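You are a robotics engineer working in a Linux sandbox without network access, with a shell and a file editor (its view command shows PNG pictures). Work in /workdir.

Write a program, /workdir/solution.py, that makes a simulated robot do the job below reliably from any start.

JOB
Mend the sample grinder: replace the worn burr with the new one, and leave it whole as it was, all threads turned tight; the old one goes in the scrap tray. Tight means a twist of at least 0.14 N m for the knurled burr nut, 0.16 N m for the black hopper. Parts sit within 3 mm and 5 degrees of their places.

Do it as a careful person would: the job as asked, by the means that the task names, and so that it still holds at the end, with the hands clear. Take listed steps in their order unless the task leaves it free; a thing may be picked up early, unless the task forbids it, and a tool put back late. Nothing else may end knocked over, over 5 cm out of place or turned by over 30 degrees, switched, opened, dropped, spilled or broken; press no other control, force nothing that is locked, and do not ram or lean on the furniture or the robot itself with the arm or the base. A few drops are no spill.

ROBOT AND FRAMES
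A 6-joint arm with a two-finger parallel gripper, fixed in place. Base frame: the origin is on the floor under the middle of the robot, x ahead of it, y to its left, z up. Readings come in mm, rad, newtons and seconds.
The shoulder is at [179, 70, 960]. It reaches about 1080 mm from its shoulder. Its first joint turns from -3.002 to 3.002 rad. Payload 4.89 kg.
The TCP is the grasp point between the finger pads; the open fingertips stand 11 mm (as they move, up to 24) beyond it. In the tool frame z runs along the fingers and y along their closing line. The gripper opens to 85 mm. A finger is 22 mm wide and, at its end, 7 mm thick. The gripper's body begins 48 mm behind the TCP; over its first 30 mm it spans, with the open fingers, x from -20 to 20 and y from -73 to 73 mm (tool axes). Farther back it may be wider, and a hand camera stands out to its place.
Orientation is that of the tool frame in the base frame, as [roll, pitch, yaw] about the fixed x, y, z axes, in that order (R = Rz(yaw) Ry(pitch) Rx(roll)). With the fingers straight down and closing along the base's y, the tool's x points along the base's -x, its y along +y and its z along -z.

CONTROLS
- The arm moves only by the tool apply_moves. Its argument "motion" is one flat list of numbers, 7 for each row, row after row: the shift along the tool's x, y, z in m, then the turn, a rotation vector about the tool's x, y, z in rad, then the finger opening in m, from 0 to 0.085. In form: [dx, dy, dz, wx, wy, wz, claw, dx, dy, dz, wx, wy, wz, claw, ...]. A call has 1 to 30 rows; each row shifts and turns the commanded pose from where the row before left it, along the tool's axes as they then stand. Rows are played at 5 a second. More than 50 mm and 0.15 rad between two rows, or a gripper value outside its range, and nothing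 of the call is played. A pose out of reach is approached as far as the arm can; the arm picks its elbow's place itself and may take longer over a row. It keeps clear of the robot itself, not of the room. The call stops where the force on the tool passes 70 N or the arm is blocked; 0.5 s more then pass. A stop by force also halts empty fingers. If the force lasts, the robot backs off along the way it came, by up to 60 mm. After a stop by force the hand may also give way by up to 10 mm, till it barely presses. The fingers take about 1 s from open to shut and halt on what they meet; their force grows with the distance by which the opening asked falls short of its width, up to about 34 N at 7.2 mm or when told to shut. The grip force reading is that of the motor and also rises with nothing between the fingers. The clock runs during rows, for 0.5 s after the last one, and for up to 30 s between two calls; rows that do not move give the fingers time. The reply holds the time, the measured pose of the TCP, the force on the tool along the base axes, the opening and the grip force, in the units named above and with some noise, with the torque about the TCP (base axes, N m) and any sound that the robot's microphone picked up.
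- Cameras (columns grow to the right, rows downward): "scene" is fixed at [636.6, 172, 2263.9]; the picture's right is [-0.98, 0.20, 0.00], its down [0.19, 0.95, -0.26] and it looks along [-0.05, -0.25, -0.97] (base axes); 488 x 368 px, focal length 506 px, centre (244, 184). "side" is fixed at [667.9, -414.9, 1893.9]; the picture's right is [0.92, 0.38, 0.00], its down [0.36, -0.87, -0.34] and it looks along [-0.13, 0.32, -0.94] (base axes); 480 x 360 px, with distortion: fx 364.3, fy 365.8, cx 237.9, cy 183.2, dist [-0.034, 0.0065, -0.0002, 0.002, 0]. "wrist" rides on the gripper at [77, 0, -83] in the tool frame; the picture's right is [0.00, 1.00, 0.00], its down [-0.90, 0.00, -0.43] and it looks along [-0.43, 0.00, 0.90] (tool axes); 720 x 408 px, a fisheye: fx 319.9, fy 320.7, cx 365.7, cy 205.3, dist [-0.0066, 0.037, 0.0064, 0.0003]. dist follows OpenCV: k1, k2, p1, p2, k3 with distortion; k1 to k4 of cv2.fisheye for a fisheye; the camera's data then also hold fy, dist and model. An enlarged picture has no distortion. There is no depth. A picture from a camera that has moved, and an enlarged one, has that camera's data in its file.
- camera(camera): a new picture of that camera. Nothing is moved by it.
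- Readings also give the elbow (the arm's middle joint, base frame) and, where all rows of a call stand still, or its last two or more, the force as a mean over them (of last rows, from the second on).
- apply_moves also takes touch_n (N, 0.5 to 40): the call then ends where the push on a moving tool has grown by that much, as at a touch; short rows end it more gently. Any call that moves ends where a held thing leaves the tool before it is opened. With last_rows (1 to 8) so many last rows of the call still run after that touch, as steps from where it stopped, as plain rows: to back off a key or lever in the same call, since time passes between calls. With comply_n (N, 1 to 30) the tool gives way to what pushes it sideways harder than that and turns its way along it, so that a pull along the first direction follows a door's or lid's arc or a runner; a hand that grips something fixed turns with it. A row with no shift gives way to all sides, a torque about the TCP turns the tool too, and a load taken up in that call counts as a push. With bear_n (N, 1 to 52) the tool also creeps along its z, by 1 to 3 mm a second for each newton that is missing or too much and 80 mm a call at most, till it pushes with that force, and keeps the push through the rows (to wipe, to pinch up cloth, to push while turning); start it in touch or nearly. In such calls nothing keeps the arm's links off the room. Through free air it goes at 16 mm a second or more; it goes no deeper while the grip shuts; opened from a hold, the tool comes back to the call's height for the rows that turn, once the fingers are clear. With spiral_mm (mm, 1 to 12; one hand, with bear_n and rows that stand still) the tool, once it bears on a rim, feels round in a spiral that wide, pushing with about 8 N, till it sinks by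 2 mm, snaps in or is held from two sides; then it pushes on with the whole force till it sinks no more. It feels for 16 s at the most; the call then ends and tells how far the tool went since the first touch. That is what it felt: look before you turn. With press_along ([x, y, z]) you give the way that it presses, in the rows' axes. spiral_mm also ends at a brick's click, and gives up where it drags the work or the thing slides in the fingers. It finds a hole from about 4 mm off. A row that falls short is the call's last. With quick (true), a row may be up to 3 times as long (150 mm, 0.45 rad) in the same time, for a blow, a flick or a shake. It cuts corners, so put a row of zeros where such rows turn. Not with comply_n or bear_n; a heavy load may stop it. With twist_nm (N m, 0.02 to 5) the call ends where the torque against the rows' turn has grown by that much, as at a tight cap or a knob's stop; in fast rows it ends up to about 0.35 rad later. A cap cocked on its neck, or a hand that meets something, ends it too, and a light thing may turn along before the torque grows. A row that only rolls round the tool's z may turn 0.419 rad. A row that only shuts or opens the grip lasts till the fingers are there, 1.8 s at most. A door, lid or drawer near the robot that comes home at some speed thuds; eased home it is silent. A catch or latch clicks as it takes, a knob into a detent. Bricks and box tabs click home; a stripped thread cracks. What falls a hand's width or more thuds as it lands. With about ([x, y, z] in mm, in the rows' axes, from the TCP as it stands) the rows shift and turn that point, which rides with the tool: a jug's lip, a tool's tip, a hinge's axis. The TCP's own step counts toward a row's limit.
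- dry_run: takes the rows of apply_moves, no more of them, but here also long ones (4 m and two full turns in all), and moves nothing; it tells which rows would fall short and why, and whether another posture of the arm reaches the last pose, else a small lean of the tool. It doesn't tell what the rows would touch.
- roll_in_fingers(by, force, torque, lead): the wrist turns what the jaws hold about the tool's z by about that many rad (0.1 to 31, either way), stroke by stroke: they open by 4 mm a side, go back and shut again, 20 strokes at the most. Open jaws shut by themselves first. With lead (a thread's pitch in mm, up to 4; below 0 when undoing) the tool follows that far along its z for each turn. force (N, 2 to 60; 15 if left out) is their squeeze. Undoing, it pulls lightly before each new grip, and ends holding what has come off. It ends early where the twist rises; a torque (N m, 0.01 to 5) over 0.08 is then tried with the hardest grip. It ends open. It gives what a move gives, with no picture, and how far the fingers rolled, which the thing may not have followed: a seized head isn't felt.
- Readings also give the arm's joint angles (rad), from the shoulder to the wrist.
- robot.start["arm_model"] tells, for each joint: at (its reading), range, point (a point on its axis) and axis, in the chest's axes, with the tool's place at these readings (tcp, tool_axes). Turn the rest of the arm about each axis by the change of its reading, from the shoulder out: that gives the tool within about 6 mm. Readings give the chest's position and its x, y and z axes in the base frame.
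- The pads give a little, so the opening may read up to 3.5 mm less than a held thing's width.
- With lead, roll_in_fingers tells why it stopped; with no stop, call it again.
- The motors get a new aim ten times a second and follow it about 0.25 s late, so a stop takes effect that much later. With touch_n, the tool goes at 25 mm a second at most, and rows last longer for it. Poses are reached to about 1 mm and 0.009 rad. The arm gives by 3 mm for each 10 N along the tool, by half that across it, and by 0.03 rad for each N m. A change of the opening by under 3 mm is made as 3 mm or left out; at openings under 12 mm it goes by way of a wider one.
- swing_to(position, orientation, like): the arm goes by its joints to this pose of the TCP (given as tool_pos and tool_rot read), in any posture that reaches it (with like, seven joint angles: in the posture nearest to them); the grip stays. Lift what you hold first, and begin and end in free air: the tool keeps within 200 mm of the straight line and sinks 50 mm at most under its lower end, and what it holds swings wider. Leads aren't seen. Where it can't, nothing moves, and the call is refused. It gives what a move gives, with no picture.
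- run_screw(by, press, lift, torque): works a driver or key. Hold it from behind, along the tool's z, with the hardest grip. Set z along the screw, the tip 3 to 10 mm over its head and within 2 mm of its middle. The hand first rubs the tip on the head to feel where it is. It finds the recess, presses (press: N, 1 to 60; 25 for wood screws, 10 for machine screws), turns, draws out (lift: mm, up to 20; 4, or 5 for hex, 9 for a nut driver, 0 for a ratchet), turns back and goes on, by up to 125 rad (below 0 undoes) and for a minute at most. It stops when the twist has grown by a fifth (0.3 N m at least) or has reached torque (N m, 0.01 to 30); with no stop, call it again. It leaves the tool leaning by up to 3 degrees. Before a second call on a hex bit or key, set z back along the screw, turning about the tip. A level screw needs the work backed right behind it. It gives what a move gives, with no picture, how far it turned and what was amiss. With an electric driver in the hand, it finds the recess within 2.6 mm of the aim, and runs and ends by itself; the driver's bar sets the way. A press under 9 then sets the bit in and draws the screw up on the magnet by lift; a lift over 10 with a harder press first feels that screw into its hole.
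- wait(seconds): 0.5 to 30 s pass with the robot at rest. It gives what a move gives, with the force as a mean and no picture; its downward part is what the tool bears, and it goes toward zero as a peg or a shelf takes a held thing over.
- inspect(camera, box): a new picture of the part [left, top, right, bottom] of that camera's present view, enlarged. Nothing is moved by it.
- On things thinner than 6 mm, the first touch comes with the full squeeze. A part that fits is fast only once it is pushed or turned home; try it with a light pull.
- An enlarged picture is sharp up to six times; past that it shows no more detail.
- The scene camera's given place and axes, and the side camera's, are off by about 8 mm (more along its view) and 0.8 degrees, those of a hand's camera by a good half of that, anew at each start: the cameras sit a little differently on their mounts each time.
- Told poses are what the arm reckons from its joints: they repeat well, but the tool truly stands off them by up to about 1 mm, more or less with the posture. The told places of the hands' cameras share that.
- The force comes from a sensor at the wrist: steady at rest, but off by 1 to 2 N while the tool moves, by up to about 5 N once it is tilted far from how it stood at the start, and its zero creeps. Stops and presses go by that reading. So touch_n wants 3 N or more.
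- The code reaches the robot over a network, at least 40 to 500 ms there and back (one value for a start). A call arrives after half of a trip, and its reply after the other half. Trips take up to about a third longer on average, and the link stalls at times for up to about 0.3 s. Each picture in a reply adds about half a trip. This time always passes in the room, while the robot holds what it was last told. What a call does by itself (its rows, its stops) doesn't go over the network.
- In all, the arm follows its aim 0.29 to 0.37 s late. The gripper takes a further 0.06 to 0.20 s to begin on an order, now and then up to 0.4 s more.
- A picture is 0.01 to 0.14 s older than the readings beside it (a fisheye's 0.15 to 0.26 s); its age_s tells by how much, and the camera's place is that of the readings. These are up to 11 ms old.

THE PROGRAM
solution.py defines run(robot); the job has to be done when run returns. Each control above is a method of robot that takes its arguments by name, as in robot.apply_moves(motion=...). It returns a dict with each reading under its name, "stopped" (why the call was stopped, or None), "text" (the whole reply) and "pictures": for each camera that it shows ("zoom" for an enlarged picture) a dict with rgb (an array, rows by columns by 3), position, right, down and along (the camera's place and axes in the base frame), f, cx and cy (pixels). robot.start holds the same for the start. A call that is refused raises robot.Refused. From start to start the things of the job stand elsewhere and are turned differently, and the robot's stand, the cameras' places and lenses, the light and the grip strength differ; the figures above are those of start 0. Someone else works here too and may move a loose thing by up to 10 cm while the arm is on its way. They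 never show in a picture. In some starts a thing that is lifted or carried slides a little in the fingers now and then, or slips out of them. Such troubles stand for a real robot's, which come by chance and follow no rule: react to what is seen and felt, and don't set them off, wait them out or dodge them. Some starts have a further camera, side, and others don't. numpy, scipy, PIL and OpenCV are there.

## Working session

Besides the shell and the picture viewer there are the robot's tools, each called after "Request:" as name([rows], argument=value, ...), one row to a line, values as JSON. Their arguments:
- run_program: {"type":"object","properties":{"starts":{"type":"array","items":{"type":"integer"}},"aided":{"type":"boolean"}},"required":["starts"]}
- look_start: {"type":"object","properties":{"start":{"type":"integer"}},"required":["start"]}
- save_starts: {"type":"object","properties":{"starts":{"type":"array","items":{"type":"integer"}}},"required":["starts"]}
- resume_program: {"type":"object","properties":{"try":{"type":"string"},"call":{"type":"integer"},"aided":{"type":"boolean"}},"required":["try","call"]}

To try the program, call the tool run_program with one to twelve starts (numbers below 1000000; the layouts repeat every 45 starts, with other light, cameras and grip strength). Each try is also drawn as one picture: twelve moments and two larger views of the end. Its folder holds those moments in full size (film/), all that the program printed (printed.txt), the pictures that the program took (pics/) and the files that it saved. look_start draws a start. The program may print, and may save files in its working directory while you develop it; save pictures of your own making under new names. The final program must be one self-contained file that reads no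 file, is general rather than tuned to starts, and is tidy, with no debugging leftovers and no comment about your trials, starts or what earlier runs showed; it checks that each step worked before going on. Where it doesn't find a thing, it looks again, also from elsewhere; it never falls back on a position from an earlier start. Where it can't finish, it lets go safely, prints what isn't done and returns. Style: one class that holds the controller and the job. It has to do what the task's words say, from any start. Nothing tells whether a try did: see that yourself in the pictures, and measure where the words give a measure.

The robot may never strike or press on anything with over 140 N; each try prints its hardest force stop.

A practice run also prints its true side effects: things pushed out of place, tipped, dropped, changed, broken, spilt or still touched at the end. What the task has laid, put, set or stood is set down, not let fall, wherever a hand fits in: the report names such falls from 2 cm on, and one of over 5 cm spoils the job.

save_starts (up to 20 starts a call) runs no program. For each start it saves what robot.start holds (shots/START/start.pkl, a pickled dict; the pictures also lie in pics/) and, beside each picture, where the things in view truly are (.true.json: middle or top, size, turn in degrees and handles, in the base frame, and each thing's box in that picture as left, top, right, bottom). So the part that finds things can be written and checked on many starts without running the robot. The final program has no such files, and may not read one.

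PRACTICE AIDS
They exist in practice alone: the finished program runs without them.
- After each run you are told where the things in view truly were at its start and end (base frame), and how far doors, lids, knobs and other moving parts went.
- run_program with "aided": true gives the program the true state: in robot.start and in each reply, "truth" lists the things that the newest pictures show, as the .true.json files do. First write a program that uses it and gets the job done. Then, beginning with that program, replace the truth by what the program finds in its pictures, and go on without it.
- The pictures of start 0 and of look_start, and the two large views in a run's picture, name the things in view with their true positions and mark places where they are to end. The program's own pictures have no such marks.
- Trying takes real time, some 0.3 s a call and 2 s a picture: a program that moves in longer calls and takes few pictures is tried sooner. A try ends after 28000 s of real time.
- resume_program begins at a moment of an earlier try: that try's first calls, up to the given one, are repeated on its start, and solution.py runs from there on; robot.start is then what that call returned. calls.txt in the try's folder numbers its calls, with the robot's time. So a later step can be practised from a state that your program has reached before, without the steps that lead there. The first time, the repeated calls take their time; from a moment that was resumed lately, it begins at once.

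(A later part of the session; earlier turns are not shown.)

```bash
cd /workdir && sed -n 420,930p dev/main.py
```

```text
    def roundness(self, view, radii, points):
        """For each grid point, how well the picture's edges follow circles about it (0 to 1)."""
        step = np.linalg.norm(points[0, 1] - points[0, 0])
        x, y, _ = np.moveaxis(self.grid(0, max(radii) + 3 * step, step), -1, 0)
        bands = [np.exp(-.5 * ((np.hypot(x, y) - radius) / (.8 * step)) ** 2) for radius in radii]
        pattern = np.mean([band / band.sum() for band in bands], 0) * np.exp(2j * np.arctan2(y, x))
        return self.agreement(self.seen_edges(view, points), pattern)

    def rim_rays(self, view, rims, centre, normal, width):
        """Rays from the camera to the strongest edges near a part's rims, with each one's radius and depth."""
        origin, axes = self.camera_pose(view)
        spokes = Rotation.from_rotvec(self.swing(UP, normal)).apply(self.circle(1, 0, 120))
        toward = self.unit(np.cross(normal, np.cross(origin - centre, normal)))
        offsets = np.linspace(-1.3, 1.3, 53) * width
        rays, found = [], []
        for radius, depth, between_pads in rims:
            shown = spokes[((depth == 0) | (spokes @ toward > .6)) & (between_pads * np.abs(spokes @ axes[0]) < .85)]
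            middle = centre - depth * normal
            tone, seen = self.sample(view, middle + shown[:, None] * (radius + offsets)[:, None], 'tone')
            tone = cv2.GaussianBlur(tone, (0, 0), sigmaX=.14 / (offsets[1] - offsets[0]), sigmaY=.3)
            slope = np.linalg.norm(np.gradient(tone, offsets, axis=1), axis=-1)
            best = (slope * np.exp(-.5 * (offsets / width) ** 2))[:, 2:-2].argmax(1) + 2
            found.append(seen.all(1) & (slope[np.arange(len(best)), best] > .5))
            points = middle + shown * (radius + offsets[best])[:, None]
            rays.append(np.c_[points - origin, np.tile([radius, depth], (len(points), 1))][found[-1]])
        return np.vstack(rays), np.concatenate(found).mean()

    def fit_face(self, view, rims, centre, normal, free_tilt):
        """Fit rims to the edges. Returns the face's centre, its normal and the share of the rims that was seen."""
        origin = self.camera_pose(view)[0]
        state = np.r_[centre, normal[:2] / normal[2]]
        tolerance = .4 + .008 * rims[0][0]

        def misfit(values):
            full = np.r_[values, state[len(values):], 1]
            axis = self.unit(full[3:])
            middles = full[:3] - origin - rays[:, 4:] * axis
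            hits = rays[:, :3] * (middles @ axis / (rays[:, :3] @ axis))[:, None]
            return np.linalg.norm(hits - middles, axis=1) - rays[:, 3]

        for width, free in zip((1.4, 1.2, 1., .9), (3, 5, 5, 5) if free_tilt else (3, 3, 3)):
            rays, found = self.rim_rays(view, rims, centre, normal, width)
            if len(rays) < 60:
                return centre, normal, 0.
            fit = least_squares(misfit, state[:free], loss='cauchy', f_scale=tolerance, x_scale=[1, 1, 1, .02, .02][:free])
            state[:free] = fit.x
            centre, normal = state[:3].copy(), self.unit(np.r_[state[3:], 1])
        return centre, normal, found * np.mean(np.abs(fit.fun) < tolerance)

    def colour_fits(self, view, name, centre, normal):
        """Whether a face is brass, red, rust or steel as it should be, judged against the wood. Glare passes."""
        if self.wood is None or name in ('hopper', 'neck'):
            return True
        ring = Rotation.from_rotvec(self.swing(UP, normal)).apply(self.circle(np.mean(PARTS[name].radii), 0, 24))
        rgb = self.sample(view, centre + ring[None])[0][0]
        if np.median(rgb[:, :2]) > 250:
            return True
        red, yellow, _ = (self.hue(rgb) - self.wood).T
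        return {'nut': np.percentile(yellow - red, 80) > .25,
                'ring': np.percentile(red - yellow, 70) > .3,
                'worn burr': np.median(red) > .12 and np.median(yellow - red) < .25,
                'new burr': np.median(red + yellow) < -.1}[name]

    def measure(self, name, foot, search=8., lifts=(0,), normals=(UP,), free_tilt=False, on_shaft=False):
        """Measure a part near a guess in an enlarged picture. Returns None if it is not there."""
        part = PARTS[name]
        radius = part.radii[0]
        radii = (radius,) if on_shaft else part.radii
        guess = foot + part.height * normals[0]
        view = self.close_up(guess, radius + max(search, 6) + 2)
        if view is None:
            return None
        origin = self.camera_pose(view)[0]
        options = []
        for normal in normals:
            for lift in lifts:
                middle = guess + (origin - guess) * lift / (origin - guess)[2]
                points = self.grid(middle, radius + search + 2, .4 + .004 * radius, normal)
                score = self.roundness(view, radii, points) * (np.linalg.norm(points - middle, axis=-1) <= search)
                options.append((score.max(), points[np.unravel_index(score.argmax(), score.shape)], normal))
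        roundness, centre, normal = max(options, key=lambda option: option[0])
        rims = [(rim, 0, name == self.held and rim == radius) for rim in radii]
        if name == self.held == 'nut':
            rims.append((radius, part.height, False))
        centre, normal, quality = self.fit_face(view, rims, centre, normal, free_tilt)
        self.note(name, roundness, quality, view, centre, normal)
        if roundness < .45 or quality < .7 or not self.colour_fits(view, name, centre, normal):
            return None
        return Record(foot=centre - part.height * normal, normal=normal, centre=centre, view=view, origin=origin)

    def note(self, *a):
        pass

    def levelled(self, name, sight, height):
        """A measured part's foot, given how high over the bench that is."""
        ray = sight.centre - sight.origin
        top = self.bench + height + PARTS[name].height
        return self.on_bench(sight.origin + ray * (top - sight.origin[2]) / ray[2], height)

    def spot_faces(self, view, name, foot, search):
        """Likely feet of a part, at the given foot's height, in a plain picture."""
        part = PARTS[name]
        top = foot + part.height * UP
        points = self.grid(top, search + max(part.radii), .8)
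        score = self.roundness(view, part.radii, points)
        return [point - part.height * UP for point in self.peaks(score, points, 3, 15, .45)]

    def vantage(self, target, twist, in_tool):
        """A pose clear of obstacles from which the target lies at a given place in the tool's frame, or farther."""
        for twist in sorted(np.r_[twist, np.linspace(-2.8, 2.8, 8)], key=lambda other: abs(other - twist)):
            rotation = self.orient(self.heading(target) + twist)
            for extra in range(0, 260, 20):
                offset = np.array(in_tool, float) + extra * UP
                pose = self.within_reach(target - rotation @ offset, rotation, offset)
                if self.gaps(*pose).min() > 12:
                    return pose
        raise InterruptedError('there is no clear place to look from')

    # ---- Toppled parts

    def sketch(self, name, normal, foot, origin, flatten, size):
        """The edges that a part shows to a camera, in a square about its middle."""
        part = PARTS[name]
        rims = foot + self.rims(name, normal, 24)
        patches = [np.vstack(pair) for pair in zip(rims, rims[1:])]
        end, radii = -1, part.radii
        if (origin - rims.mean((0, 1))) @ normal < 0:
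            patches, end, radii = patches[::-1], 0, (part.outer, part.bore)
        middle = rims[end].mean(0)
        if (origin - middle) @ (middle - rims.mean((0, 1))) > 0:
            patches += [middle + (rims[end] - middle) * radius / radii[0] for radius in radii]
        canvas = np.zeros((size, size), np.uint8)
        for index, patch in enumerate(patches):
            pixels = flatten(patch) - flatten(foot + part.height / 2 * normal) + size // 2
            cv2.fillConvexPoly(canvas, cv2.convexHull((8 * pixels).astype(np.int32)), 50 + 50 * (index % 2), cv2.LINE_AA, 3)
        return self.edges(canvas.astype(np.float32) / 50)

    def match_lies(self, views, name, near, search, floors, normals):
        """For each normal, the place at which a part best explains the edges in several views.

        The part's lowest point is on one of the floors. Poses in which it can rest by itself are favoured.
        """
        part = PARTS[name]
        step = np.hypot(part.height, 2 * part.outer) / 48
        points = self.grid(self.on_bench(near, np.mean(floors) + part.outer), search + 50 * step, step)
        cameras = [(self.camera_pose(view)[0], self.seen_edges(view, points)) for view in views]
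        lies = []
        for normal in normals:
            foot = self.on_bench(near, -self.rims(name, normal, 24)[..., 2].min())
            feet = np.vstack([self.grid(foot + floor * UP, search, step) for floor in floors]) - part.height / 2 * normal * [1, 1, 0]
            scores = []
            for origin, edges in cameras:
                def flatten(spots):
                    rays = spots - origin
                    return ((origin + rays * (points[0, 0, 2] - origin[2]) / rays[..., 2:] - points[0, 0]) / step)[..., :2]

                pattern = self.sketch(name, normal, feet.mean((0, 1)), origin, flatten, 81)
                score = self.agreement(edges, pattern) / np.sqrt(np.abs(pattern).sum() * 500)
                scores.append(cv2.remap(score, flatten(feet + part.height / 2 * normal).astype(np.float32), None, cv2.INTER_LINEAR))
            score = np.mean(scores, 0) * self.vacant(feet + part.height / 2 * normal, name, 0)
            resting = np.abs(np.cos([0, part.lying, np.pi]) - normal[2]).min() < .002
            lies.append(Record(score=score.max() + .08 * resting, normal=normal,
                               foot=feet[np.unravel_index(score.argmax(), score.shape)]))
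        return sorted(lies, key=lambda lie: -lie.score)

    def find_lie(self, views, name, near, floors):
        """The pose of a part near a place that agrees best with several views."""
        part = PARTS[name]

        def normals(count):
            return np.vstack([self.circle(np.sin(tilt), np.cos(tilt), int(count * np.sin(tilt)) + 1)
                              for tilt in np.r_[np.linspace(0, np.pi, 13), part.lying]])

        fine = normals(71.9)
        lies = [self.match_lies(views, name, self.middle(name, lie), 5, floors, fine[fine @ lie.normal > .96])[0]
                for lie in self.match_lies(views, name, near, 30 + part.outer, floors, normals(29.9))[:4]]
        lie = max(lies, key=lambda lie: lie.score)
        if name == 'ring' and sum(self.ring_reversed(view, lie) for view in views) > 0:
            return self.reverse(name, lie)
        return lie

    @staticmethod
    def middle(name, lie):
        return lie.foot + PARTS[name].height / 2 * lie.normal

    @staticmethod
    def reverse(name, lie):
        return Record(**dict(vars(lie), foot=lie.foot + PARTS[name].height * lie.normal, normal=-lie.normal))

    def ring_reversed(self, view, lie):
        """A view's evidence that the ring's ends were mixed up: its foot is lined with red, its top with steel."""
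        toward = self.unit(self.camera_pose(view)[0] - self.middle('ring', lie))
        facing = toward @ lie.normal
        spokes = Rotation.from_rotvec(self.swing(UP, lie.normal)).apply(self.circle(19.5, 0, 36))
        far = lie.foot + (facing > 0) * PARTS['ring'].height * lie.normal + spokes[np.argsort(spokes @ toward)[:9]]
        red, yellow, _ = (self.hue(self.sample(view, far[None])[0][0]) - self.wood).T
        self.note('lined', facing * (np.median(red - yellow) - .35))
        return facing * (np.median(red - yellow) - .35)

    def examine(self, name, near, floors=range(0, 11, 2)):
        """Look from four sides at a place where a part may lie in any pose. Returns its foot and normal, or None."""
        part = PARTS[name]
        middle = self.on_bench(near, np.mean(floors) + part.outer)
        views = []
        for twist in sorted((-2.35, -.8, .8, 2.35), reverse=bool(self.twist() > 0)):
            self.travel(*self.vantage(middle, twist, (-60, 0, 100 + part.outer)))
            views.append(self.close_up(middle, 2 * part.outer + 45) or self.snapshot())
        lie = self.find_lie(views, name, near, floors)
        self.note_lie(name, near, floors, views, lie)
        return lie if lie.score > .5 else None

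    def note_lie(self, *a):
        pass

    def changes(self, name):
        """Places where the bench no longer looks as it did at first, other than those of the known things."""
        part = PARTS[name]
        points = self.grid(self.on_bench(self.axis, part.outer), 480, 3)
        differences = []
        for before in self.first_views:
            self.travel(*before['pose'])
            (old, seen), (new, _) = (self.sample(view, points, 'tone') for view in (before, self.snapshot()))
            differences.append(cv2.GaussianBlur(np.linalg.norm(new - old, axis=-1) * seen, (0, 0), part.outer / 6))
        score = np.sort(differences, 0)[-3:-1].mean(0) * self.accessible(points) * self.vacant(points, name, 10)
        return [self.on_bench(point) for point in self.peaks(score, points, 4, 45, .6)]

    def cross_grasp(self, name, lie):
        """The grasp across a toppled part that keeps clear and lets the hand turn it most nearly upright."""
        part = PARTS[name]
        heights = lie.foot[2] + self.rims(name, lie.normal, 24)[..., 2]
        level = np.hypot(*lie.normal[:2])
        point = lie.foot + (part.height / 2 + max(part.height / 6, 11 - part.height / 2) * level * (part.thread > 0)) * lie.normal
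        point[2] = max(heights.min() + 26, heights.max() - 13 - 17 * level) - 16
        options = []
        for twist in np.linspace(-2.95, 2.95, 40):
            for lean in [(0, 0), (0, .3), (0, -.3), (.25, 0), (-.25, 0), (.5, 0), (-.5, 0)]:
                rotation = self.orient(self.heading(point) + twist) @ Rotation.from_rotvec([*lean, 0]).as_matrix()
                x, y, z = lie.normal @ rotation
                if abs(y) < .17:
                    pose = point - 16 * rotation[:, 2] + (3 * abs(lean[1]) + .6 * part.width * abs(lean[0])) * UP, rotation
                    tilt = np.arctan2(x, -z)
                    cost = 3000 * abs(tilt - np.clip(tilt, *LEANS)) + 20000 * y ** 2 + 600 * abs(lean[0]) + 300 * abs(lean[1])
                    options.append((cost + self.awkwardness(pose, 2 * part.outer + 14, name), pose))
        return min(options, key=lambda option: option[0])[1]

    def turn_over(self, name, lie):
        """Pick up a toppled part and lay it down more nearly upright."""
        part = PARTS[name]
        position, rotation = self.cross_grasp(name, lie)
        self.claw = min(2 * part.outer + 14, 85)
        self.descend(name, position, rotation, 45)
        self.grip(name)
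        normal = rotation @ self.unit(lie.normal @ rotation * [1, 0, 1])
        self.take_hold(name, self.middle(name, lie) - part.height / 2 * normal, normal)
        self.rise(25)
        self.lay_down()

    def lay_down(self):
        """Turn the held part as far toward upright as the hand can lean, and let it settle on a free spot."""
        name = self.held
        x, _, z = self.hold.normal
        lean = Rotation.from_rotvec([0, np.clip(np.arctan2(x, -z), *LEANS), 0]).as_matrix()
        options = []
        for rank, spot in enumerate(self.free_spots(name)):
            for twist in np.linspace(-2.8, 2.8, 21):
                rotation = self.orient(self.heading(spot) + twist) @ lean
                rims = self.hold.rims @ rotation.T
                pose = spot - np.r_[rims[:, :2].mean(0), rims[:, 2].min()], rotation
                options.append((self.awkwardness(pose, self.claw + 25, name) + 40 * rank, pose, spot))
        _, (position, rotation), spot = min(options, key=lambda option: option[0])
        self.travel(position + 26 * UP, rotation)
        if not self.feel(position - 12 * UP, rotation) or self.aim[0][2] > position[2] + 17:
            self.rule_out(spot)
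            raise InterruptedError(f'the {name} could not be laid down')
        self.release(name)
        self.places[name] = self.spots[name] = spot
        self.fallen.add(name)
        if name == 'nut':
            self.nut_normal = rotation @ self.hold.normal
        self.glide((self.aim[0] - 20 * rotation[:, 2] + 10 * UP, rotation), pace=8.)
        self.rise(2 * PARTS[name].outer + 25)

    # ---- The bench

    @staticmethod
    def hue(rgb):
        """Redness, yellowness and brightness on a logarithmic scale."""
        red, green, blue = np.moveaxis(np.log(rgb + 6), -1, 0)
        return np.stack([red - green, green - blue, red], -1)

    def wood_colour(self, view):
        points = self.grid(self.axis, 300, 4)
        rgb, seen = self.sample(view, points)
        hue = self.hue(rgb)[seen & (np.linalg.norm(points - self.axis, axis=-1) > 90)]
        hue = hue[hue[:, 2] > np.percentile(hue[:, 2], 90) - .9]
        warmth = hue[:, 0] + hue[:, 1]
        return np.median(hue[np.abs(warmth - np.percentile(warmth, 85)) < .12], 0)

    def woodiness(self, views, points, glare=0.):
        """How much each point looks like bare bench in at least one of the views (0 to 1)."""
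        best = 0
        for view in views:
            rgb, seen = self.sample(view, points)
            red, yellow, bright = np.moveaxis(self.hue(rgb) - self.wood, -1, 0)
            paleness = np.maximum(-(red + yellow) - glare * np.clip(2.5 * bright + .25, 0, 1), red + yellow)
            unlike = np.linalg.norm([np.maximum(paleness, 0) / .27, (red - yellow) / .25, np.minimum(bright + .7, 0) / .45], axis=0)
            best = np.maximum(best, np.clip(1.5 - unlike, 0, 1) * seen)
        return best.astype(np.float32)

    def match_pattern(self, points, reach, angles, rate):
        """The best pose of a pattern. rate scores every place, given the pattern's axes and a grid in these."""
        offsets = self.grid(0, reach, points[0, 1, 0] - points[0, 0, 0])
        best = Record(score=-np.inf)
        for angle in angles:
            axes = Rotation.from_rotvec(angle * UP).as_matrix()
            score = rate(axes, *np.moveaxis(offsets @ axes, -1, 0)[:2])
            if score.max() > best.score:
                best = Record(score=score.max(), centre=points[np.unravel_index(score.argmax(), score.shape)], axes=axes)
        return best

    @staticmethod
    def mean_over(layer, mask):
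        return cv2.filter2D(layer, -1, (mask / mask.sum()).astype(np.float32), borderType=cv2.BORDER_CONSTANT)

    def spot_tray(self, views, centre, search):
        """The tray: a rectangular rim with wood around it and none inside."""
        points = self.grid(self.on_bench(centre, TRAY.height), search + 80, 2.5)
        wood = self.woodiness(views, points)
        edges = [self.seen_edges(view, points) for view in views]

        def rate(axes, x, y):
            x, y = np.abs(x) - TRAY.length / 2, np.abs(y) - TRAY.width / 2
            outside = np.maximum(x, y)
            rim = np.exp(-.5 * (outside / 2.5) ** 2)
            pattern = rim / rim.sum() * np.sign(x - y) * complex(*axes[:2, 0]) ** 2
            outline = np.sort([self.agreement(layer, pattern) for layer in edges], 0)[-2:].mean(0)
            return outline + .4 * (self.mean_over(wood, np.abs(outside - 10) < 6) - self.mean_over(wood, outside < 0))

        tray = self.match_pattern(points, 85, np.arange(0, np.pi, .1), rate)
        self.note('tray', tray.score)
        return tray if tray.score > .86 else None

    def spot_card(self, views):
        """The front edge of the instruction card, which stands like a tent and faces the grinder."""
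        points = self.grid(self.axis, 480, 6)
        wood = self.woodiness(views, points)
        bright = np.max([self.hue(rgb)[..., 2] * seen for rgb, seen in (self.sample(view, points) for view in views)], 0)
        paper = ((1 - wood) * np.clip(2.5 * (bright - self.wood[2]) + 1.5, 0, 1)).astype(np.float32)

        def rate(axes, x, y):
            along, behind, _ = np.moveaxis((self.axis - points) @ axes, -1, 0)
            middle, ends = np.abs(x) <= 205, np.abs(np.abs(x) - 230) <= 15
            score = (self.mean_over(wood, middle & (np.abs(y + 10) <= 10))
                     + self.mean_over(paper, middle & (np.abs(y - 10) <= 10))
                     + self.mean_over(paper, middle & (np.abs(y - 60) <= 40)) / 2
                     - self.mean_over(paper, ends & (np.abs(y - 10) <= 10)) / 3)
            return score * (np.abs(along) < 260) * (behind < -50)

        card = self.match_pattern(points, 260, np.arange(0, 2 * np.pi, .04), rate)
        return card if card.score > 1.2 else None

    def spot_loose(self, views, name):
        """Likely feet of a part anywhere on the bench: where two views show its face at the same place."""
        part = PARTS[name]
        points = self.grid(self.on_bench(self.axis, part.height), 480, 1.3)
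        score = np.sort([self.roundness(view, part.radii, points) for view in views], 0)[-2:].mean(0)
        return [self.on_bench(point) for point in self.peaks(score * self.accessible(points), points, 4, 30, .45)]

    def accessible(self, points):
        """Which points are within reach on the bench, and neither under the card nor behind it."""
        free = (np.linalg.norm((points - self.base)[..., :2], axis=-1) < 1000) & (self.inland(points) > -15)
        if self.card is not None:
            along, behind, _ = np.moveaxis((points - self.card.centre) @ self.card.axes, -1, 0)
            free &= behind < np.where(np.abs(along) < 215, 0, 70)
        return free

    def inland(self, points):
        """How far points are from the edge of the bench."""
        return -(points[..., :2] @ self.chart.edges[:, :2].T + self.chart.edges[:, 2]).max(-1)

    def vacant(self, points, name, margin):
        """Which points are not taken by another part that is known to be on the bench."""
        free = np.ones(points.shape[:-1], bool)
        for other, foot in self.places.items():
            if other != name:
                free &= np.linalg.norm((points - foot)[..., :2], axis=-1) > PARTS[other].outer + margin
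        return free

    def survey(self, stations):
        """Plain pictures of the bench from high up; a station is an offset from the grinder and a twist."""
        views = []
        for x, y, twist in stations:
            self.travel(*self.vantage(self.axis + [x, y, 0], twist, (20, 0, 340)))
            views.append(self.snapshot())
        return views

    def chart_bench(self, views):
        """Map the bench's edges, and how far each point is from anything that is not bare wood."""
        points = self.grid(self.axis, 480, 4)
        _, patches = cv2.connectedComponents((cv2.medianBlur(self.woodiness(views, points), 3) > .95).astype(np.uint8))
        bare = (patches > 0) & (np.bincount(patches.ravel())[patches] > 900)
        room = 4 * cv2.distanceTransform(np.pad(bare, 1).astype(np.uint8), cv2.DIST_L2, 5)[1:-1, 1:-1]
        corners = [points[room > 20][:, None] + self.circle(20, 0), self.axis + self.circle(60, 0)]
        if self.card is not None:
            corners.append(self.card.centre + [[-200, 400, 0], [200, 400, 0]] @ self.card.axes.T)
        outline = ConvexHull(np.vstack([group.reshape(-1, 3) for group in corners])[:, :2])
        self.chart = Record(points=points[::3, ::3].reshape(-1, 3), room=room[::3, ::3].ravel(), edges=outline.equations)

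    def wide_survey(self):
        return self.survey([(-150, 120, -1.5), (-150, -40, 1.), (180, -40, 1.), (180, 120, -1.5)])

    def find_tray(self):
        """Look at the tray where it was, and over the whole bench if it is not there."""
        for attempt, twist in enumerate((0., 1.3, -1.3, 0.)):
            if self.tray is None or attempt >= 2:
                self.tray = self.spot_tray(self.wide_survey(), self.axis, 420) or self.tray
            if self.tray is not None:
                self.travel(*self.vantage(self.tray.centre, twist, (25, 0, 170)))
                tray = self.spot_tray([self.snapshot()], self.tray.centre, 130)
                if tray is not None:
                    self.tray = tray
                    return
        raise RuntimeError('the scrap tray was not found')

    def look_for(self, name, near):
        """Look from above for a part that stands on the bench near a place. Returns its foot and normal, or None."""
        self.travel(*self.vantage(self.on_bench(near, PARTS[name].height), 0., (20, 0, 160)))
        for guess in self.spot_faces(self.snapshot(), name, self.on_bench(near), 130):
            sight = self.measure(name, guess) if self.accessible(guess) else None
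            if sight is not None and -8 < sight.foot[2] - self.bench < 13:
                return Record(foot=self.standing(name, sight), normal=UP)
        return None

    def standing(self, name, sight):
        """A measured part's foot: on the bench, unless it is clearly on top of something."""
        height = sight.foot[2] - self.bench
        return self.levelled(name, sight, height if height > 5 else 0)

    def locate(self, name):
        """A loose part's foot and normal: sought where it was, where the bench has changed, then anywhere."""
        def places():
            if name in self.places:
                yield self.places[name]
            yield from self.changes(name)
            yield from self.spot_loose(self.wide_survey(), name)

        for place in places():
            lie = self.look_for(name, place)
            if name in self.fallen and lie is not None:
                lie = self.examine(name, lie.foot)
            lie = lie or self.examine(name, place)
            if lie is not None:
                if name == 'nut' and lie.normal @ self.nut_normal < 0:
                    lie = self.reverse(name, lie)
                self.places[name] = np.r_[self.middle(name, lie)[:2], lie.foot[2]]
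                return lie
        raise RuntimeError(f'the {name} was not found on the bench')

    def find_loose(self, name):
        """Find a part on the bench, and stand it up if it has toppled."""
        for _ in range(6):
            self.claw = 85.
            lie = self.locate(name)
            if lie.normal[2] > .95:
                return
            self.turn_over(name, lie)
        raise InterruptedError(f'the {name} does not stand up')

    def free_spots(self, name):
        """Places to put a part aside, the best first: roomy, near the grinder and far from the bench's edges."""
        outer = PARTS[name].outer
        points, room = self.chart.points, self.chart.room - outer
        for x, y, radius, height in self.obstacles(name):
            room = np.minimum(room, np.hypot(points[:, 0] - x, points[:, 1] - y) - radius - outer - .15 * height)
        reach = np.linalg.norm((points - self.base)[:, :2], axis=1)
        score = (np.minimum(room, 40) - .15 * np.linalg.norm(points - self.axis, axis=1)
                 + .3 * np.minimum(self.inland(points), 260) - .3 * np.maximum(reach - 740, 0))
        score[(room < 5) | (reach > 820) | ~self.accessible(points)] = -np.inf
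        spots = self.peaks(score, points, 14, 30, -np.inf)
        if not spots:
            raise RuntimeError(f'there is no room for the {name}')
        merit = [score[np.linalg.norm(points - spot, axis=1).argmin()] - np.sqrt(self.best_grasp(name, spot, 0., (0,))[0])
                 for spot in spots]
        return [spots[index] for index in np.argsort(merit)[::-1]]

    def rule_out(self, spot):
        self.chart.room[np.linalg.norm(self.chart.points - spot, axis=1) < 50] = 0

    def find_spot(self, name):
        """Reserve for a part a spot that is seen to be bare."""
        for least in (.6, .2):
            for spot in self.free_spots(name)[:4]:
                self.travel(*self.vantage(spot, 0., (70, 0, 170)))
                bare = self.woodiness([self.snapshot()], self.grid(spot, PARTS[name].outer + 10, 2), glare=.4)
                self.note('bare', np.percentile(cv2.blur(bare, (9, 9)), 2))
                if np.percentile(cv2.blur(bare, (9, 9)), 2) > least:
                    self.spots[name] = spot
                    return
        raise RuntimeError(f'there is no free place for the {name}')

    # ---- The grinder

    def spot_grinders(self, view):
        """Likely places of the grinder: a dark hopper on a light body over a dark plate."""
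        origin, axes = self.camera_pose(view)
        points = self.grid(origin + axes[2] * (self.bench - origin[2]) / axes[2, 2], 500, 6)
        level = cv2.GaussianBlur(np.log(view['rgb'].mean(-1) + 2), (0, 0), .7)
        low, high = np.percentile(level, [3, 97])
        view = dict(view, level=np.clip((level - low) / (high - low), 0, 1).astype(np.float32))
        toward = self.unit((origin - points) * [1, 1, 0])
```

```bash
cd /workdir && sed -n 930,1435p dev/main.py
```

```text
        toward = self.unit((origin - points) * [1, 1, 0])

        def light(offsets):
            return np.array([self.sample(view, points + offset, 'level')[0] for offset in offsets])

        hopper = light(np.vstack([self.circle(22, height) for height in (150, 185, 218)])).mean(0)
        body = light([47 * (np.cos(angle) * toward + np.sin(angle) * np.cross(UP, toward)) + height * UP
                      for angle in np.linspace(-1.4, 1.4, 7) for height in (105, 125)]).mean(0)
        rim = light(self.circle(88, 8, 24))
        plate = np.mean([np.roll(rim, shift, 0) for shift in (-2, -1, 1, 2)], 0).min(0)
        score = (1.5 * body - hopper - .5 * plate) * self.sample(view, points + 130 * UP)[1]
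        score[np.linalg.norm(points - self.base, axis=-1) > 950] = 0
        return self.peaks(score, points, 2, 70, .5)

    def find_grinder(self):
        """Find the grinder with the fixed cameras and confirm it by the nut inside the hopper."""
        nut = PARTS['nut']
        cameras = [camera for camera in ('scene', 'side') if camera in self.robot.start['pictures']]
        self.rise(max(self.bench + 340 - self.aim[0][2], 0), 40)
        for twist in (0., 1.5, -1.5):
            for camera in cameras + ['wrist']:
                for place in self.spot_grinders(self.snapshot(camera)):
                    self.travel(*self.vantage(self.on_bench(place, nut.seat), twist, (65, 0, 175)))
                    for guess in self.spot_faces(self.snapshot(), 'nut', self.on_bench(place, nut.seat), 70):
                        sight = self.measure('nut', guess, lifts=range(-45, 46, 15))
                        if sight is not None and abs(sight.foot[2] - guess[2]) < 60:
                            self.bench = sight.foot[2] - nut.seat
                            self.axis = self.on_bench(sight.foot)
                            return
        raise RuntimeError('the grinder was not found')

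    def calibrate(self, sights, nut_top, certainty):
        """Solve for the wrist camera's true mount and the nut's place from several sights of the nut."""
        def misfit(state):
            errors = [state[:6] / [5, 5, 12, .01, .01, .01], [(state[8] - nut_top) / certainty, (state[9] - 1) / .01]]
            for view, seen in sights:
                origin, axes = self.camera_pose(view, state[:6])
                expected = axes @ (state[6:9] - origin)
                distance = np.linalg.norm(expected)
                errors += [(expected - self.unit(seen) * distance) / .15, [distance - state[9] * np.linalg.norm(seen)]]
            return np.concatenate(errors)

        start = np.r_[self.mount, self.axis[:2], nut_top, 1]
        state = least_squares(misfit, start, loss='soft_l1', f_scale=2, x_scale=[1, 1, 1, .005, .005, .005, 1, 1, 1, .01]).x
        self.mount = state[:6]
        self.bench = state[8] - PARTS['nut'].seat - PARTS['nut'].height
        self.axis = self.on_bench(state[6:9])
        return np.median(np.abs(misfit(state)[8:]))

    def study_grinder(self):
        """Circle over the grinder to calibrate the camera, and touch the hopper for the heights.

        Returns the plain pictures of the bench that were taken on the way.
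        """
        nut, hopper = PARTS['nut'], PARTS['hopper']
        sights, views = [], []
        self.claw = 85.
        for twist, in_tool in ((2.35, (40, 0, 185)), (.8, (60, 45, 185)), (-.8, (45, 0, 185)), (-2.35, (60, -45, 185)),
                               (-2.35, (35, 0, 95)), (-.8, (80, 0, 90)), (.8, (35, 0, 90))):
            foot = self.on_bench(self.axis, nut.seat)
            self.travel(*self.vantage(foot + nut.height * UP, twist, in_tool))
            if len(views) < 4:
                views.append(self.snapshot())
            sight = self.measure('nut', foot, 14, (-12, 0, 12))
            if sight is not None:
                sights.append((sight.view, self.camera_pose(sight.view)[1] @ (sight.centre - sight.origin)))
                self.calibrate(sights, foot[2] + nut.height, 15)
        if len(sights) < 5:
            raise InterruptedError('the nut was not seen from enough sides')
        rim = hopper.seat + hopper.height
        self.claw = 50.
        rotation = self.orient(self.heading(self.axis))
        self.travel(self.on_bench(self.axis, rim + 48), rotation)
        if not self.feel(self.on_bench(self.axis, rim - 10), rotation, 3.5):
            raise InterruptedError("the hopper's rim was not felt")
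        position, rotation = self.tool_pose()
        rim_height = position[2] - 20.7 * np.linalg.norm(rotation[2, 2]) - 11 * np.hypot(*rotation[:2, 2])
        self.rise(15)
        if self.calibrate(sights, rim_height - rim + nut.seat + nut.height, .2) > 2:
            raise InterruptedError('the sights of the nut do not agree')
        return views

    def look_at_grinder(self, twist=None):
        """Measure the grinder's axis afresh."""
        name = 'nut' if 'nut' in self.stack else 'neck'
        part = PARTS[name]
        below = PARTS[self.held].grip if self.held else 24
        distance = self.stack_height() - part.seat + below + 14
        first = self.twist() if twist is None else twist
        for twist, extra in ((first, 0), (first, 90), (first - np.copysign(1.6, first), 90)):
            foot = self.on_bench(self.axis, part.seat)
            self.travel(*self.vantage(foot, twist, (66, 0, distance + extra)))
            for guess in self.spot_faces(self.snapshot(), name, foot, 130) if extra else [foot]:
                sight = self.measure(name, guess)
                if sight is not None and abs(sight.foot[2] - foot[2]) < 12:
                    self.axis = self.on_bench(self.levelled(name, sight, part.seat))
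                    return
        raise InterruptedError('the grinder was not seen')

    def look_on_grinder(self, name):
        """The height of a part's foot if it is on the grinder's axis, else None; and whether it is home."""
        part = PARTS[name]
        foot = self.on_bench(self.axis, part.seat)
        top = max(self.stack_height(), part.seat + part.height + 12)
        wide, on_shaft = part.outer > 20, 'burr' in name
        first, height = self.twist(), None
        for twist in (first, first - np.copysign(1.4, first)):
            self.travel(*self.vantage(foot, twist, (30, 0, top - part.seat + 36)))
            sight = self.measure(name, foot, 2.5, free_tilt=wide, on_shaft=on_shaft)
            if (sight is not None and abs(sight.foot[2] - foot[2]) < (2.7 if wide else 6) and sight.normal[2] > np.cos(.06)
                    and np.linalg.norm((self.levelled(name, sight, part.seat) - foot)[:2]) < 2):
                return part.seat, True
            sight = self.measure(name, foot, 10, (0, 6, 12, 24, 36), free_tilt=wide, on_shaft=on_shaft)
            if sight is not None and -6 < sight.foot[2] - foot[2] < 60:
                height = max(sight.foot[2] - self.bench, part.seat)
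        return height, False

    # ---- Handling

    def grasp_pose(self, name, foot, twist, lean=0.):
        rotation = self.orient(self.heading(foot) + twist) @ Rotation.from_rotvec([0, lean, 0]).as_matrix()
        tips = foot + (PARTS[name].grip - 22 + 12 * abs(np.sin(lean))) * UP
        return tips - (22 - 8 * abs(np.sin(lean))) * rotation[:, 2], rotation

    def awkwardness(self, pose, claw, ignore):
        """The cost of a pose that comes near to the things around, folds the arm up or lies beyond its reach."""
        last, _, _, normal = self.wrist_joints(*pose)
        folded = min(np.hypot(*(last - self.base)[:2]) - 330, 0) ** 2 + 600 * (pose[1][:, 2] @ normal) ** 4
        return self.crowding(*pose, claw, ignore) + folded + 40000 * np.linalg.norm(self.within_reach(*pose)[1] - pose[1])

    def best_grasp(self, name, foot, handy, leans=(0, .08, -.08, .16, -.16, .3, -.3), ignore=None):
        """The cost and the pose of the grasp that keeps best clear of the things around, with a twist near a handy one."""
        options = []
        for twist in np.linspace(-2.8, 2.8, 15):
            for lean in leans:
                pose = self.grasp_pose(name, foot, twist, lean)
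                cost = self.awkwardness(pose, PARTS[name].width + 16, ignore or name)
                options.append((cost + 15 * (twist - handy) ** 2 + 3000 * abs(lean), pose))
        return min(options, key=lambda option: option[0])

    def take_hold(self, name, foot, normal=UP):
        """Note that a part in the given pose now goes with the tool."""
        position, rotation = self.tool_pose()
        rims = foot + self.rims(name, normal).reshape(-1, 3)
        self.held, self.hold = name, Record(foot=(foot - position) @ rotation, normal=normal @ rotation,
                                            rims=(rims - position) @ rotation)
        self.places.pop(name, None)
        self.stack.pop(name, None)
        self.fallen.discard(name)

    def look_in_hand(self):
        """Measure how the part really sits between the fingers. Returns whether it was seen."""
        position, rotation = self.tool_pose()
        foot, normal = position + rotation @ self.hold.foot, rotation @ self.hold.normal
        sight = self.measure(self.held, foot, 5, (0,), [normal], True)
        if sight is not None:
            # The distance is the least certain part of a sight, and a part does not slide upward.
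            ray = sight.centre - sight.origin
            sight.foot = sight.foot + ray / ray[2] * .6 * np.clip(foot[2] - sight.foot[2], -4, 1.5)
        else:
            tilted = [Rotation.from_rotvec(angle * rotation[:, 1]).apply(normal) for angle in (0, .13, -.13, .26, -.26, .4, -.4)]
            sight = self.measure(self.held, foot, 16, (0, -6, -12, -18, 6), tilted, True)
            sight = sight and self.measure(self.held, sight.foot, 5, (0, 3, -3), [sight.normal, normal], True)
        if sight is not None:
            self.take_hold(self.held, sight.foot, sight.normal)
        return sight is not None

    def carry_pose(self, foot, twist):
        """The tool's pose that has the held part upright with its foot at the given place."""
        rotation = self.orient(self.heading(foot) + twist)
        rotation = Rotation.from_rotvec(self.swing(rotation @ self.hold.normal, UP)).as_matrix() @ rotation
        return foot - rotation @ self.hold.foot, rotation

    def held_foot(self):
        position, rotation = self.tool_pose()
        return position + rotation @ self.hold.foot

    def descend(self, name, position, rotation, distance):
        """Bring the open fingers to a grasp, feeling their way along the last stretch."""
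        while self.gaps(position - distance * rotation[:, 2], rotation, ignore=name).min() < 3 and distance < 220:
            distance += 20
        self.travel(position - distance * rotation[:, 2], rotation)
        if self.feel(position, rotation, 5.) and np.linalg.norm(self.aim[0] - position) > 4:
            raise InterruptedError(f'the fingers met something on their way to the {name}')

    def pick(self, name):
        """Pick up a part from the bench."""
        part = PARTS[name]
        self.find_loose(name)
        foot = self.places[name]
        position, rotation = self.best_grasp(name, foot, (.8, -.8, 2., -2.)[self.retries % 4])[1]
        self.claw = min(part.width + 20, 85)
        distance = part.height - part.grip + 38
        self.travel(position - distance * rotation[:, 2], rotation)
        sight = self.measure(name, foot, 12)
        if sight is None:
            raise InterruptedError(f'the {name} is no longer where it was')
        self.places[name] = self.standing(name, sight)
        self.spots.setdefault(name, self.places[name])
        self.descend(name, position + self.places[name] - foot, rotation, distance)
        self.grip(name)
        self.take_hold(name, self.places[name])
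        self.rise(20)

    def set_down(self, foot, twist):
        """Lower the held part onto a level place and let go. Returns False if it lands on something else."""
        name = self.held
        self.travel(*self.carry_pose(foot + 24 * UP, twist))
        self.look_in_hand()
        touched = self.feel(*self.carry_pose(foot - 8 * UP, twist))
        landed = self.held_foot()
        if not touched or landed[2] > foot[2] + 7:
            self.rise(35)
            return False
        self.release(name)
        self.places[name] = np.r_[landed[:2], foot[2]]
        self.rise(PARTS[name].height - PARTS[name].grip + 40, 25)
        return True

    def put_aside(self):
        """Stand the held part on its spot, or on another if that is taken."""
        name = self.held
        for _ in range(3):
            if name not in self.spots:
                self.find_spot(name)
            spot = self.spots[name]
            pose = self.best_grasp(name, spot, self.twist(), (0,))[1]
            if self.set_down(spot, self.yaw_and_lean(*pose)[0] - self.heading(spot)):
                return
            self.rule_out(self.spots.pop(name))
        raise RuntimeError(f'the {name} cannot be set down')

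    def put_in_tray(self):
        foot = self.on_bench(self.tray.centre, TRAY.floor)
        twists = np.linspace(-2.4, 2.4, 17)
        poses = [self.within_reach(*self.carry_pose(foot, twist)) for twist in twists]
        costs = [self.crowding(*pose, 50, 'tray') + 15 * (twist - self.twist()) ** 2
                 + 400 * abs(pose[1][:, 1] @ self.tray.axes[:, 1]) for twist, pose in zip(twists, poses)]
        if not self.set_down(foot, twists[np.argmin(costs)]):
            raise InterruptedError('the worn burr did not reach the floor of the tray')

    def lies_in_tray(self, name):
        self.claw = 85.
        self.find_tray()
        floor = self.on_bench(self.tray.centre, TRAY.floor)
        sight = self.measure(name, floor, 45)
        lie = Record(foot=self.levelled(name, sight, TRAY.floor), normal=UP) if sight else self.examine(name, floor)
        if lie is None:
            return False
        middle = self.middle(name, lie)
        self.places[name] = self.on_bench(middle, TRAY.floor)
        return bool((np.abs((middle - floor) @ self.tray.axes) < [45, 33, 20]).all())

    # ---- Threads and fits

    def reach_for(self, name, twist):
        """Bring the open fingers around a part on the grinder and grip it."""
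        part = PARTS[name]
        position, rotation = self.grasp_pose(name, self.on_bench(self.axis, self.stack[name]), twist)
        self.claw = part.width + 18
        self.travel(self.on_bench(position, self.stack_height() + 34), rotation)
        if self.feel(position, rotation, 5.) and self.aim[0][2] > position[2] + 3:
            raise InterruptedError(f'the fingers met something on their way to the {name}')
        self.grip(name)

    def regrip(self, name, twist):
        """Let go of a part on its thread, wind the wrist back and grip it again, centred on the axis."""
        self.release(name)
        self.roll(self.twist() - twist)
        self.glide(self.grasp_pose(name, self.on_bench(self.axis, self.stack[name]), twist))
        self.grip(name)

    def turn(self, name, angle, pace=.4, **options):
        """Turn a gripped part on its thread and keep track of its height. Returns the reason for a stop."""
        part = PARTS[name]
        before = self.twist()
        stopped = self.roll(angle, part.pitch, pace, **options)
        height = self.stack[name] + (self.twist() - before) * part.pitch / (2 * np.pi)
        self.stack[name] = np.clip(height, part.seat, part.seat + part.thread + .5)
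        return stopped

    def unscrew(self, name):
        """Turn a gripped part until a light pull lifts it."""
        part = PARTS[name]
        for _ in range(int(part.thread / part.pitch * np.pi / STROKE) + 7):
            self.turn(name, -2 * STROKE, twist_nm=.45)
            if self.stack[name] > part.seat + part.thread and not self.feel(self.aim[0] + 7 * UP, self.aim[1], 5.):
                return
            self.regrip(name, -STROKE)
        raise InterruptedError(f'the {name} does not come off')

    def tighten(self, name):
        """Turn a seated part in small steps to its torque. Returns the greatest torque reached."""
        part = PARTS[name]
        self.regrip(name, 1.)
        zero = np.mean([self.robot.wait(seconds=.5)['ft_torque'][2] for _ in range(2)])
        torque = greatest = 0.
        for _ in range(30):
            self.roll(np.clip(.5 * (part.torque - greatest) / .65, .025, .07))
            torque = self.reading['ft_torque'][2] - zero
            greatest = max(greatest, torque)
            self.note('torque', torque)
            if torque >= part.torque:
                break
        return greatest

    def screw_on(self, name):
        """Run a gripped part down its thread and tighten it."""
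        part = PARTS[name]
        for _ in range(int(part.thread / part.pitch * np.pi / STROKE) + 6):
            near = self.stack[name] - part.seat < part.pitch + 1
            if self.turn(name, self.twist() + STROKE, .15 if near else .35, twist_nm=.08):
                self.note('stop at', self.stack[name] - part.seat)
                if self.stack[name] - part.seat > 2.5:
                    self.regrip(name, 1.)
                    if self.turn(name, 1., .08, twist_nm=.1):
                        raise InterruptedError(f'the {name} binds before it is home')
                elif self.tighten(name) > part.tight + .02:
                    return
            self.regrip(name, STROKE)
        raise InterruptedError(f'the {name} does not come tight')

    def insert(self, name, twist):
        """Lower the held part over the shaft until it rests on its seat or on the start of its thread."""
        part = PARTS[name]
        position, rotation = self.carry_pose(self.on_bench(self.axis, part.seat - 4), twist)
        self.glide(self.carry_pose(self.on_bench(self.axis, self.stack_height() + 4), twist), pace=5., rest=1)
        searches = 0
        for _ in range(14):
            before = self.held_foot()[2]
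            self.feel(position, rotation)
            if self.held_foot()[2] < self.bench + part.seat + part.thread + 1.8:
                return
            if before - self.held_foot()[2] < .7:
                searches += 1
                if searches > 2:
                    break
                self.play(self.pause(4), bear_n=8, spiral_mm=2 * searches + 1)
                self.aim = self.tool_pose()[0], self.aim[1]
            position = np.r_[(self.tool_pose()[0] + .12 * np.array(self.reading['contact_force']))[:2], position[2]]
        raise InterruptedError(f'the {name} does not go on')

    # ---- The job

    def prepare(self):
        """Find the grinder, the tray, the new burr and room to put parts aside."""
        self.find_grinder()
        views = self.study_grinder()
        self.claw = 85.
        views += self.survey([(170, 60, 0.), (-130, 90, 0.)])
        self.first_views = views
        self.wood = np.median([self.wood_colour(view) for view in views], 0)
        self.card = self.spot_card(views) or self.spot_card(views + self.wide_survey())
        self.tray = self.spot_tray(views, self.axis, 420)
        self.chart_bench(views)
        if self.tray is None:
            self.find_tray()
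        for place in self.spot_loose(views, 'new burr'):
            lie = self.look_for('new burr', place)
            if lie is not None:
                self.places['new burr'] = lie.foot
                return
        self.find_loose('new burr')

    def lift_off(self, name):
        """Take a part off the grinder."""
        part = PARTS[name]
        twist = -STROKE if part.thread else 0.
        self.look_at_grinder(twist)
        self.reach_for(name, twist)
        if part.thread:
            self.unscrew(name)
        self.take_hold(name, self.tool_pose()[0] - part.grip * UP)
        self.rise(max(self.bench + self.stack_height() + 12 - self.held_foot()[2], 3), 10)

    def search_grinder(self, name):
        """See whether a lost part sits on the grinder's axis, and take it down if it lies there in another way."""
        self.claw = 85.
        height, _ = self.look_on_grinder(name)
        lie = self.examine(name, self.axis, range(132, 183, 3)) if height is None else None
        if lie is not None and lie.normal[2] ** 2 > .95 and np.hypot(*(lie.foot - self.axis)[:2]) < 4:
            if lie.normal[2] > 0 or name == 'nut':
                height = max(self.middle(name, lie)[2] - PARTS[name].height / 2 - self.bench, PARTS[name].seat)
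        if height is not None:
            self.stack[name] = height
            del self.places[name]
        elif lie is not None:
            self.turn_over(name, lie)

    def fetch(self, name):
        """Get a part into the hand from wherever it is."""
        if self.held and self.held_askew():
            self.lay_down()
        if name in self.places and np.linalg.norm((self.places[name] - self.axis)[:2]) < 70:
            self.search_grinder(name)
        if name in self.stack:
            self.lift_off(name)
        elif self.held != name:
            self.pick(name)
        if name == 'nut':
            self.nut_normal = UP

    def remove(self, name):
        if name not in self.spots:
            self.find_spot(name)
        self.fetch(name)
        self.put_aside()

    def discard(self, name):
        if name in self.places and self.lies_in_tray(name):
            return
        self.find_tray()
        self.fetch(name)
        self.put_in_tray()
        if not self.lies_in_tray(name):
            raise InterruptedError(f'the {name} was not seen in the tray')

    def held_within(self, offset, tilt):
        """Whether the held part is no farther off the tool's axis and tilted no more than given."""
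        x, y, z = self.hold.foot
        return np.hypot(x, y) < offset and -self.hold.normal[2] > np.cos(tilt) and -4 < z - PARTS[self.held].grip < 9

    def held_askew(self):
        return -self.hold.normal[2] < np.cos(.4)

    def fit(self, name):
        part = PARTS[name]
        if self.held or not self.retries:
            self.look_at_grinder()
        self.fetch(name)
        twist = max(self.twist(), 0.) if part.thread else self.twist()
        self.travel(*self.carry_pose(self.on_bench(self.axis, self.stack_height() + 14), twist))
        if not (self.look_in_hand() and self.held_within(9, .3)):
            self.put_aside()
            raise InterruptedError(f'the {name} sat badly in the fingers')
        self.insert(name, twist)
        if name == 'nut' and self.held_foot()[2] < self.bench + part.seat + 3:
            # Both ends of the nut look alike, but only its foot takes the thread.
            self.rise(24, 8)
            self.nut_normal = -UP
            self.put_aside()
            raise InterruptedError('the nut is upside down')
        self.stack[name] = self.held_foot()[2] - self.bench
        centred = self.held_within(1.3, .025)
        self.held = None
        if part.thread:
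            if not centred:
                self.regrip(name, STROKE)
            self.screw_on(name)
        self.release(name)
        self.rise(45, 20)
        height, home = self.look_on_grinder(name)
        if height is None:
            del self.stack[name]
            self.places[name] = self.axis
        else:
            self.stack[name] = height
        if not home:
            raise InterruptedError(f'the {name} does not sit well')

    def clear_hand(self):
        """After a mishap, open empty fingers and lift the tool clear."""
        if not self.held:
            self.set_claw(min(self.reading['opening'] + 20, 85))
        below = PARTS[self.held].grip if self.held else 24
        self.rise(max(self.bench + self.stack_height() + below + 15 - self.aim[0][2], 5))

    def let_go(self):
        """Leave a held part on the bench, or else on whatever is below it, and lift the open hand clear."""
        try:
            if self.held:
                self.clear_hand()
                self.lay_down() if self.held_askew() else self.put_aside()
        except (RuntimeError, InterruptedError, self.robot.Refused):
            if self.held:
                self.feel(self.on_bench(self.aim[0]), self.aim[1])
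                self.release(self.held)
        self.clear_hand()

    def attempt(self, step, *arguments):
        for self.retries in range(ATTEMPTS):
            try:
                return step(*arguments)
            except InterruptedError as trouble:
                print(f'Trying again: {trouble}.')
                self.clear_hand()
        raise RuntimeError('a step failed again and again')

    def run(self):
        steps = [('find the things', self.prepare)]
        steps += [(f'take off the {name}', self.remove, name) for name in ('hopper', 'ring', 'nut')]
        steps += [('put the worn burr in the tray', self.discard, 'worn burr')]
        steps += [(f'fit the {name}', self.fit, name) for name in ('new burr', 'nut', 'ring', 'hopper')]
        steps += [('check the tray', self.discard, 'worn burr')]
        try:
            while steps:
                self.attempt(*steps[0][1:])
                steps.pop(0)
            print('The grinder is mended.')
        except (RuntimeError, InterruptedError, self.robot.Refused) as trouble:
            print(f'Giving up: {trouble}. Not done: {", ".join(step[0] for step in steps)}.')
        self.let_go()


def run(robot):
    GrinderMender(robot).run()
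```

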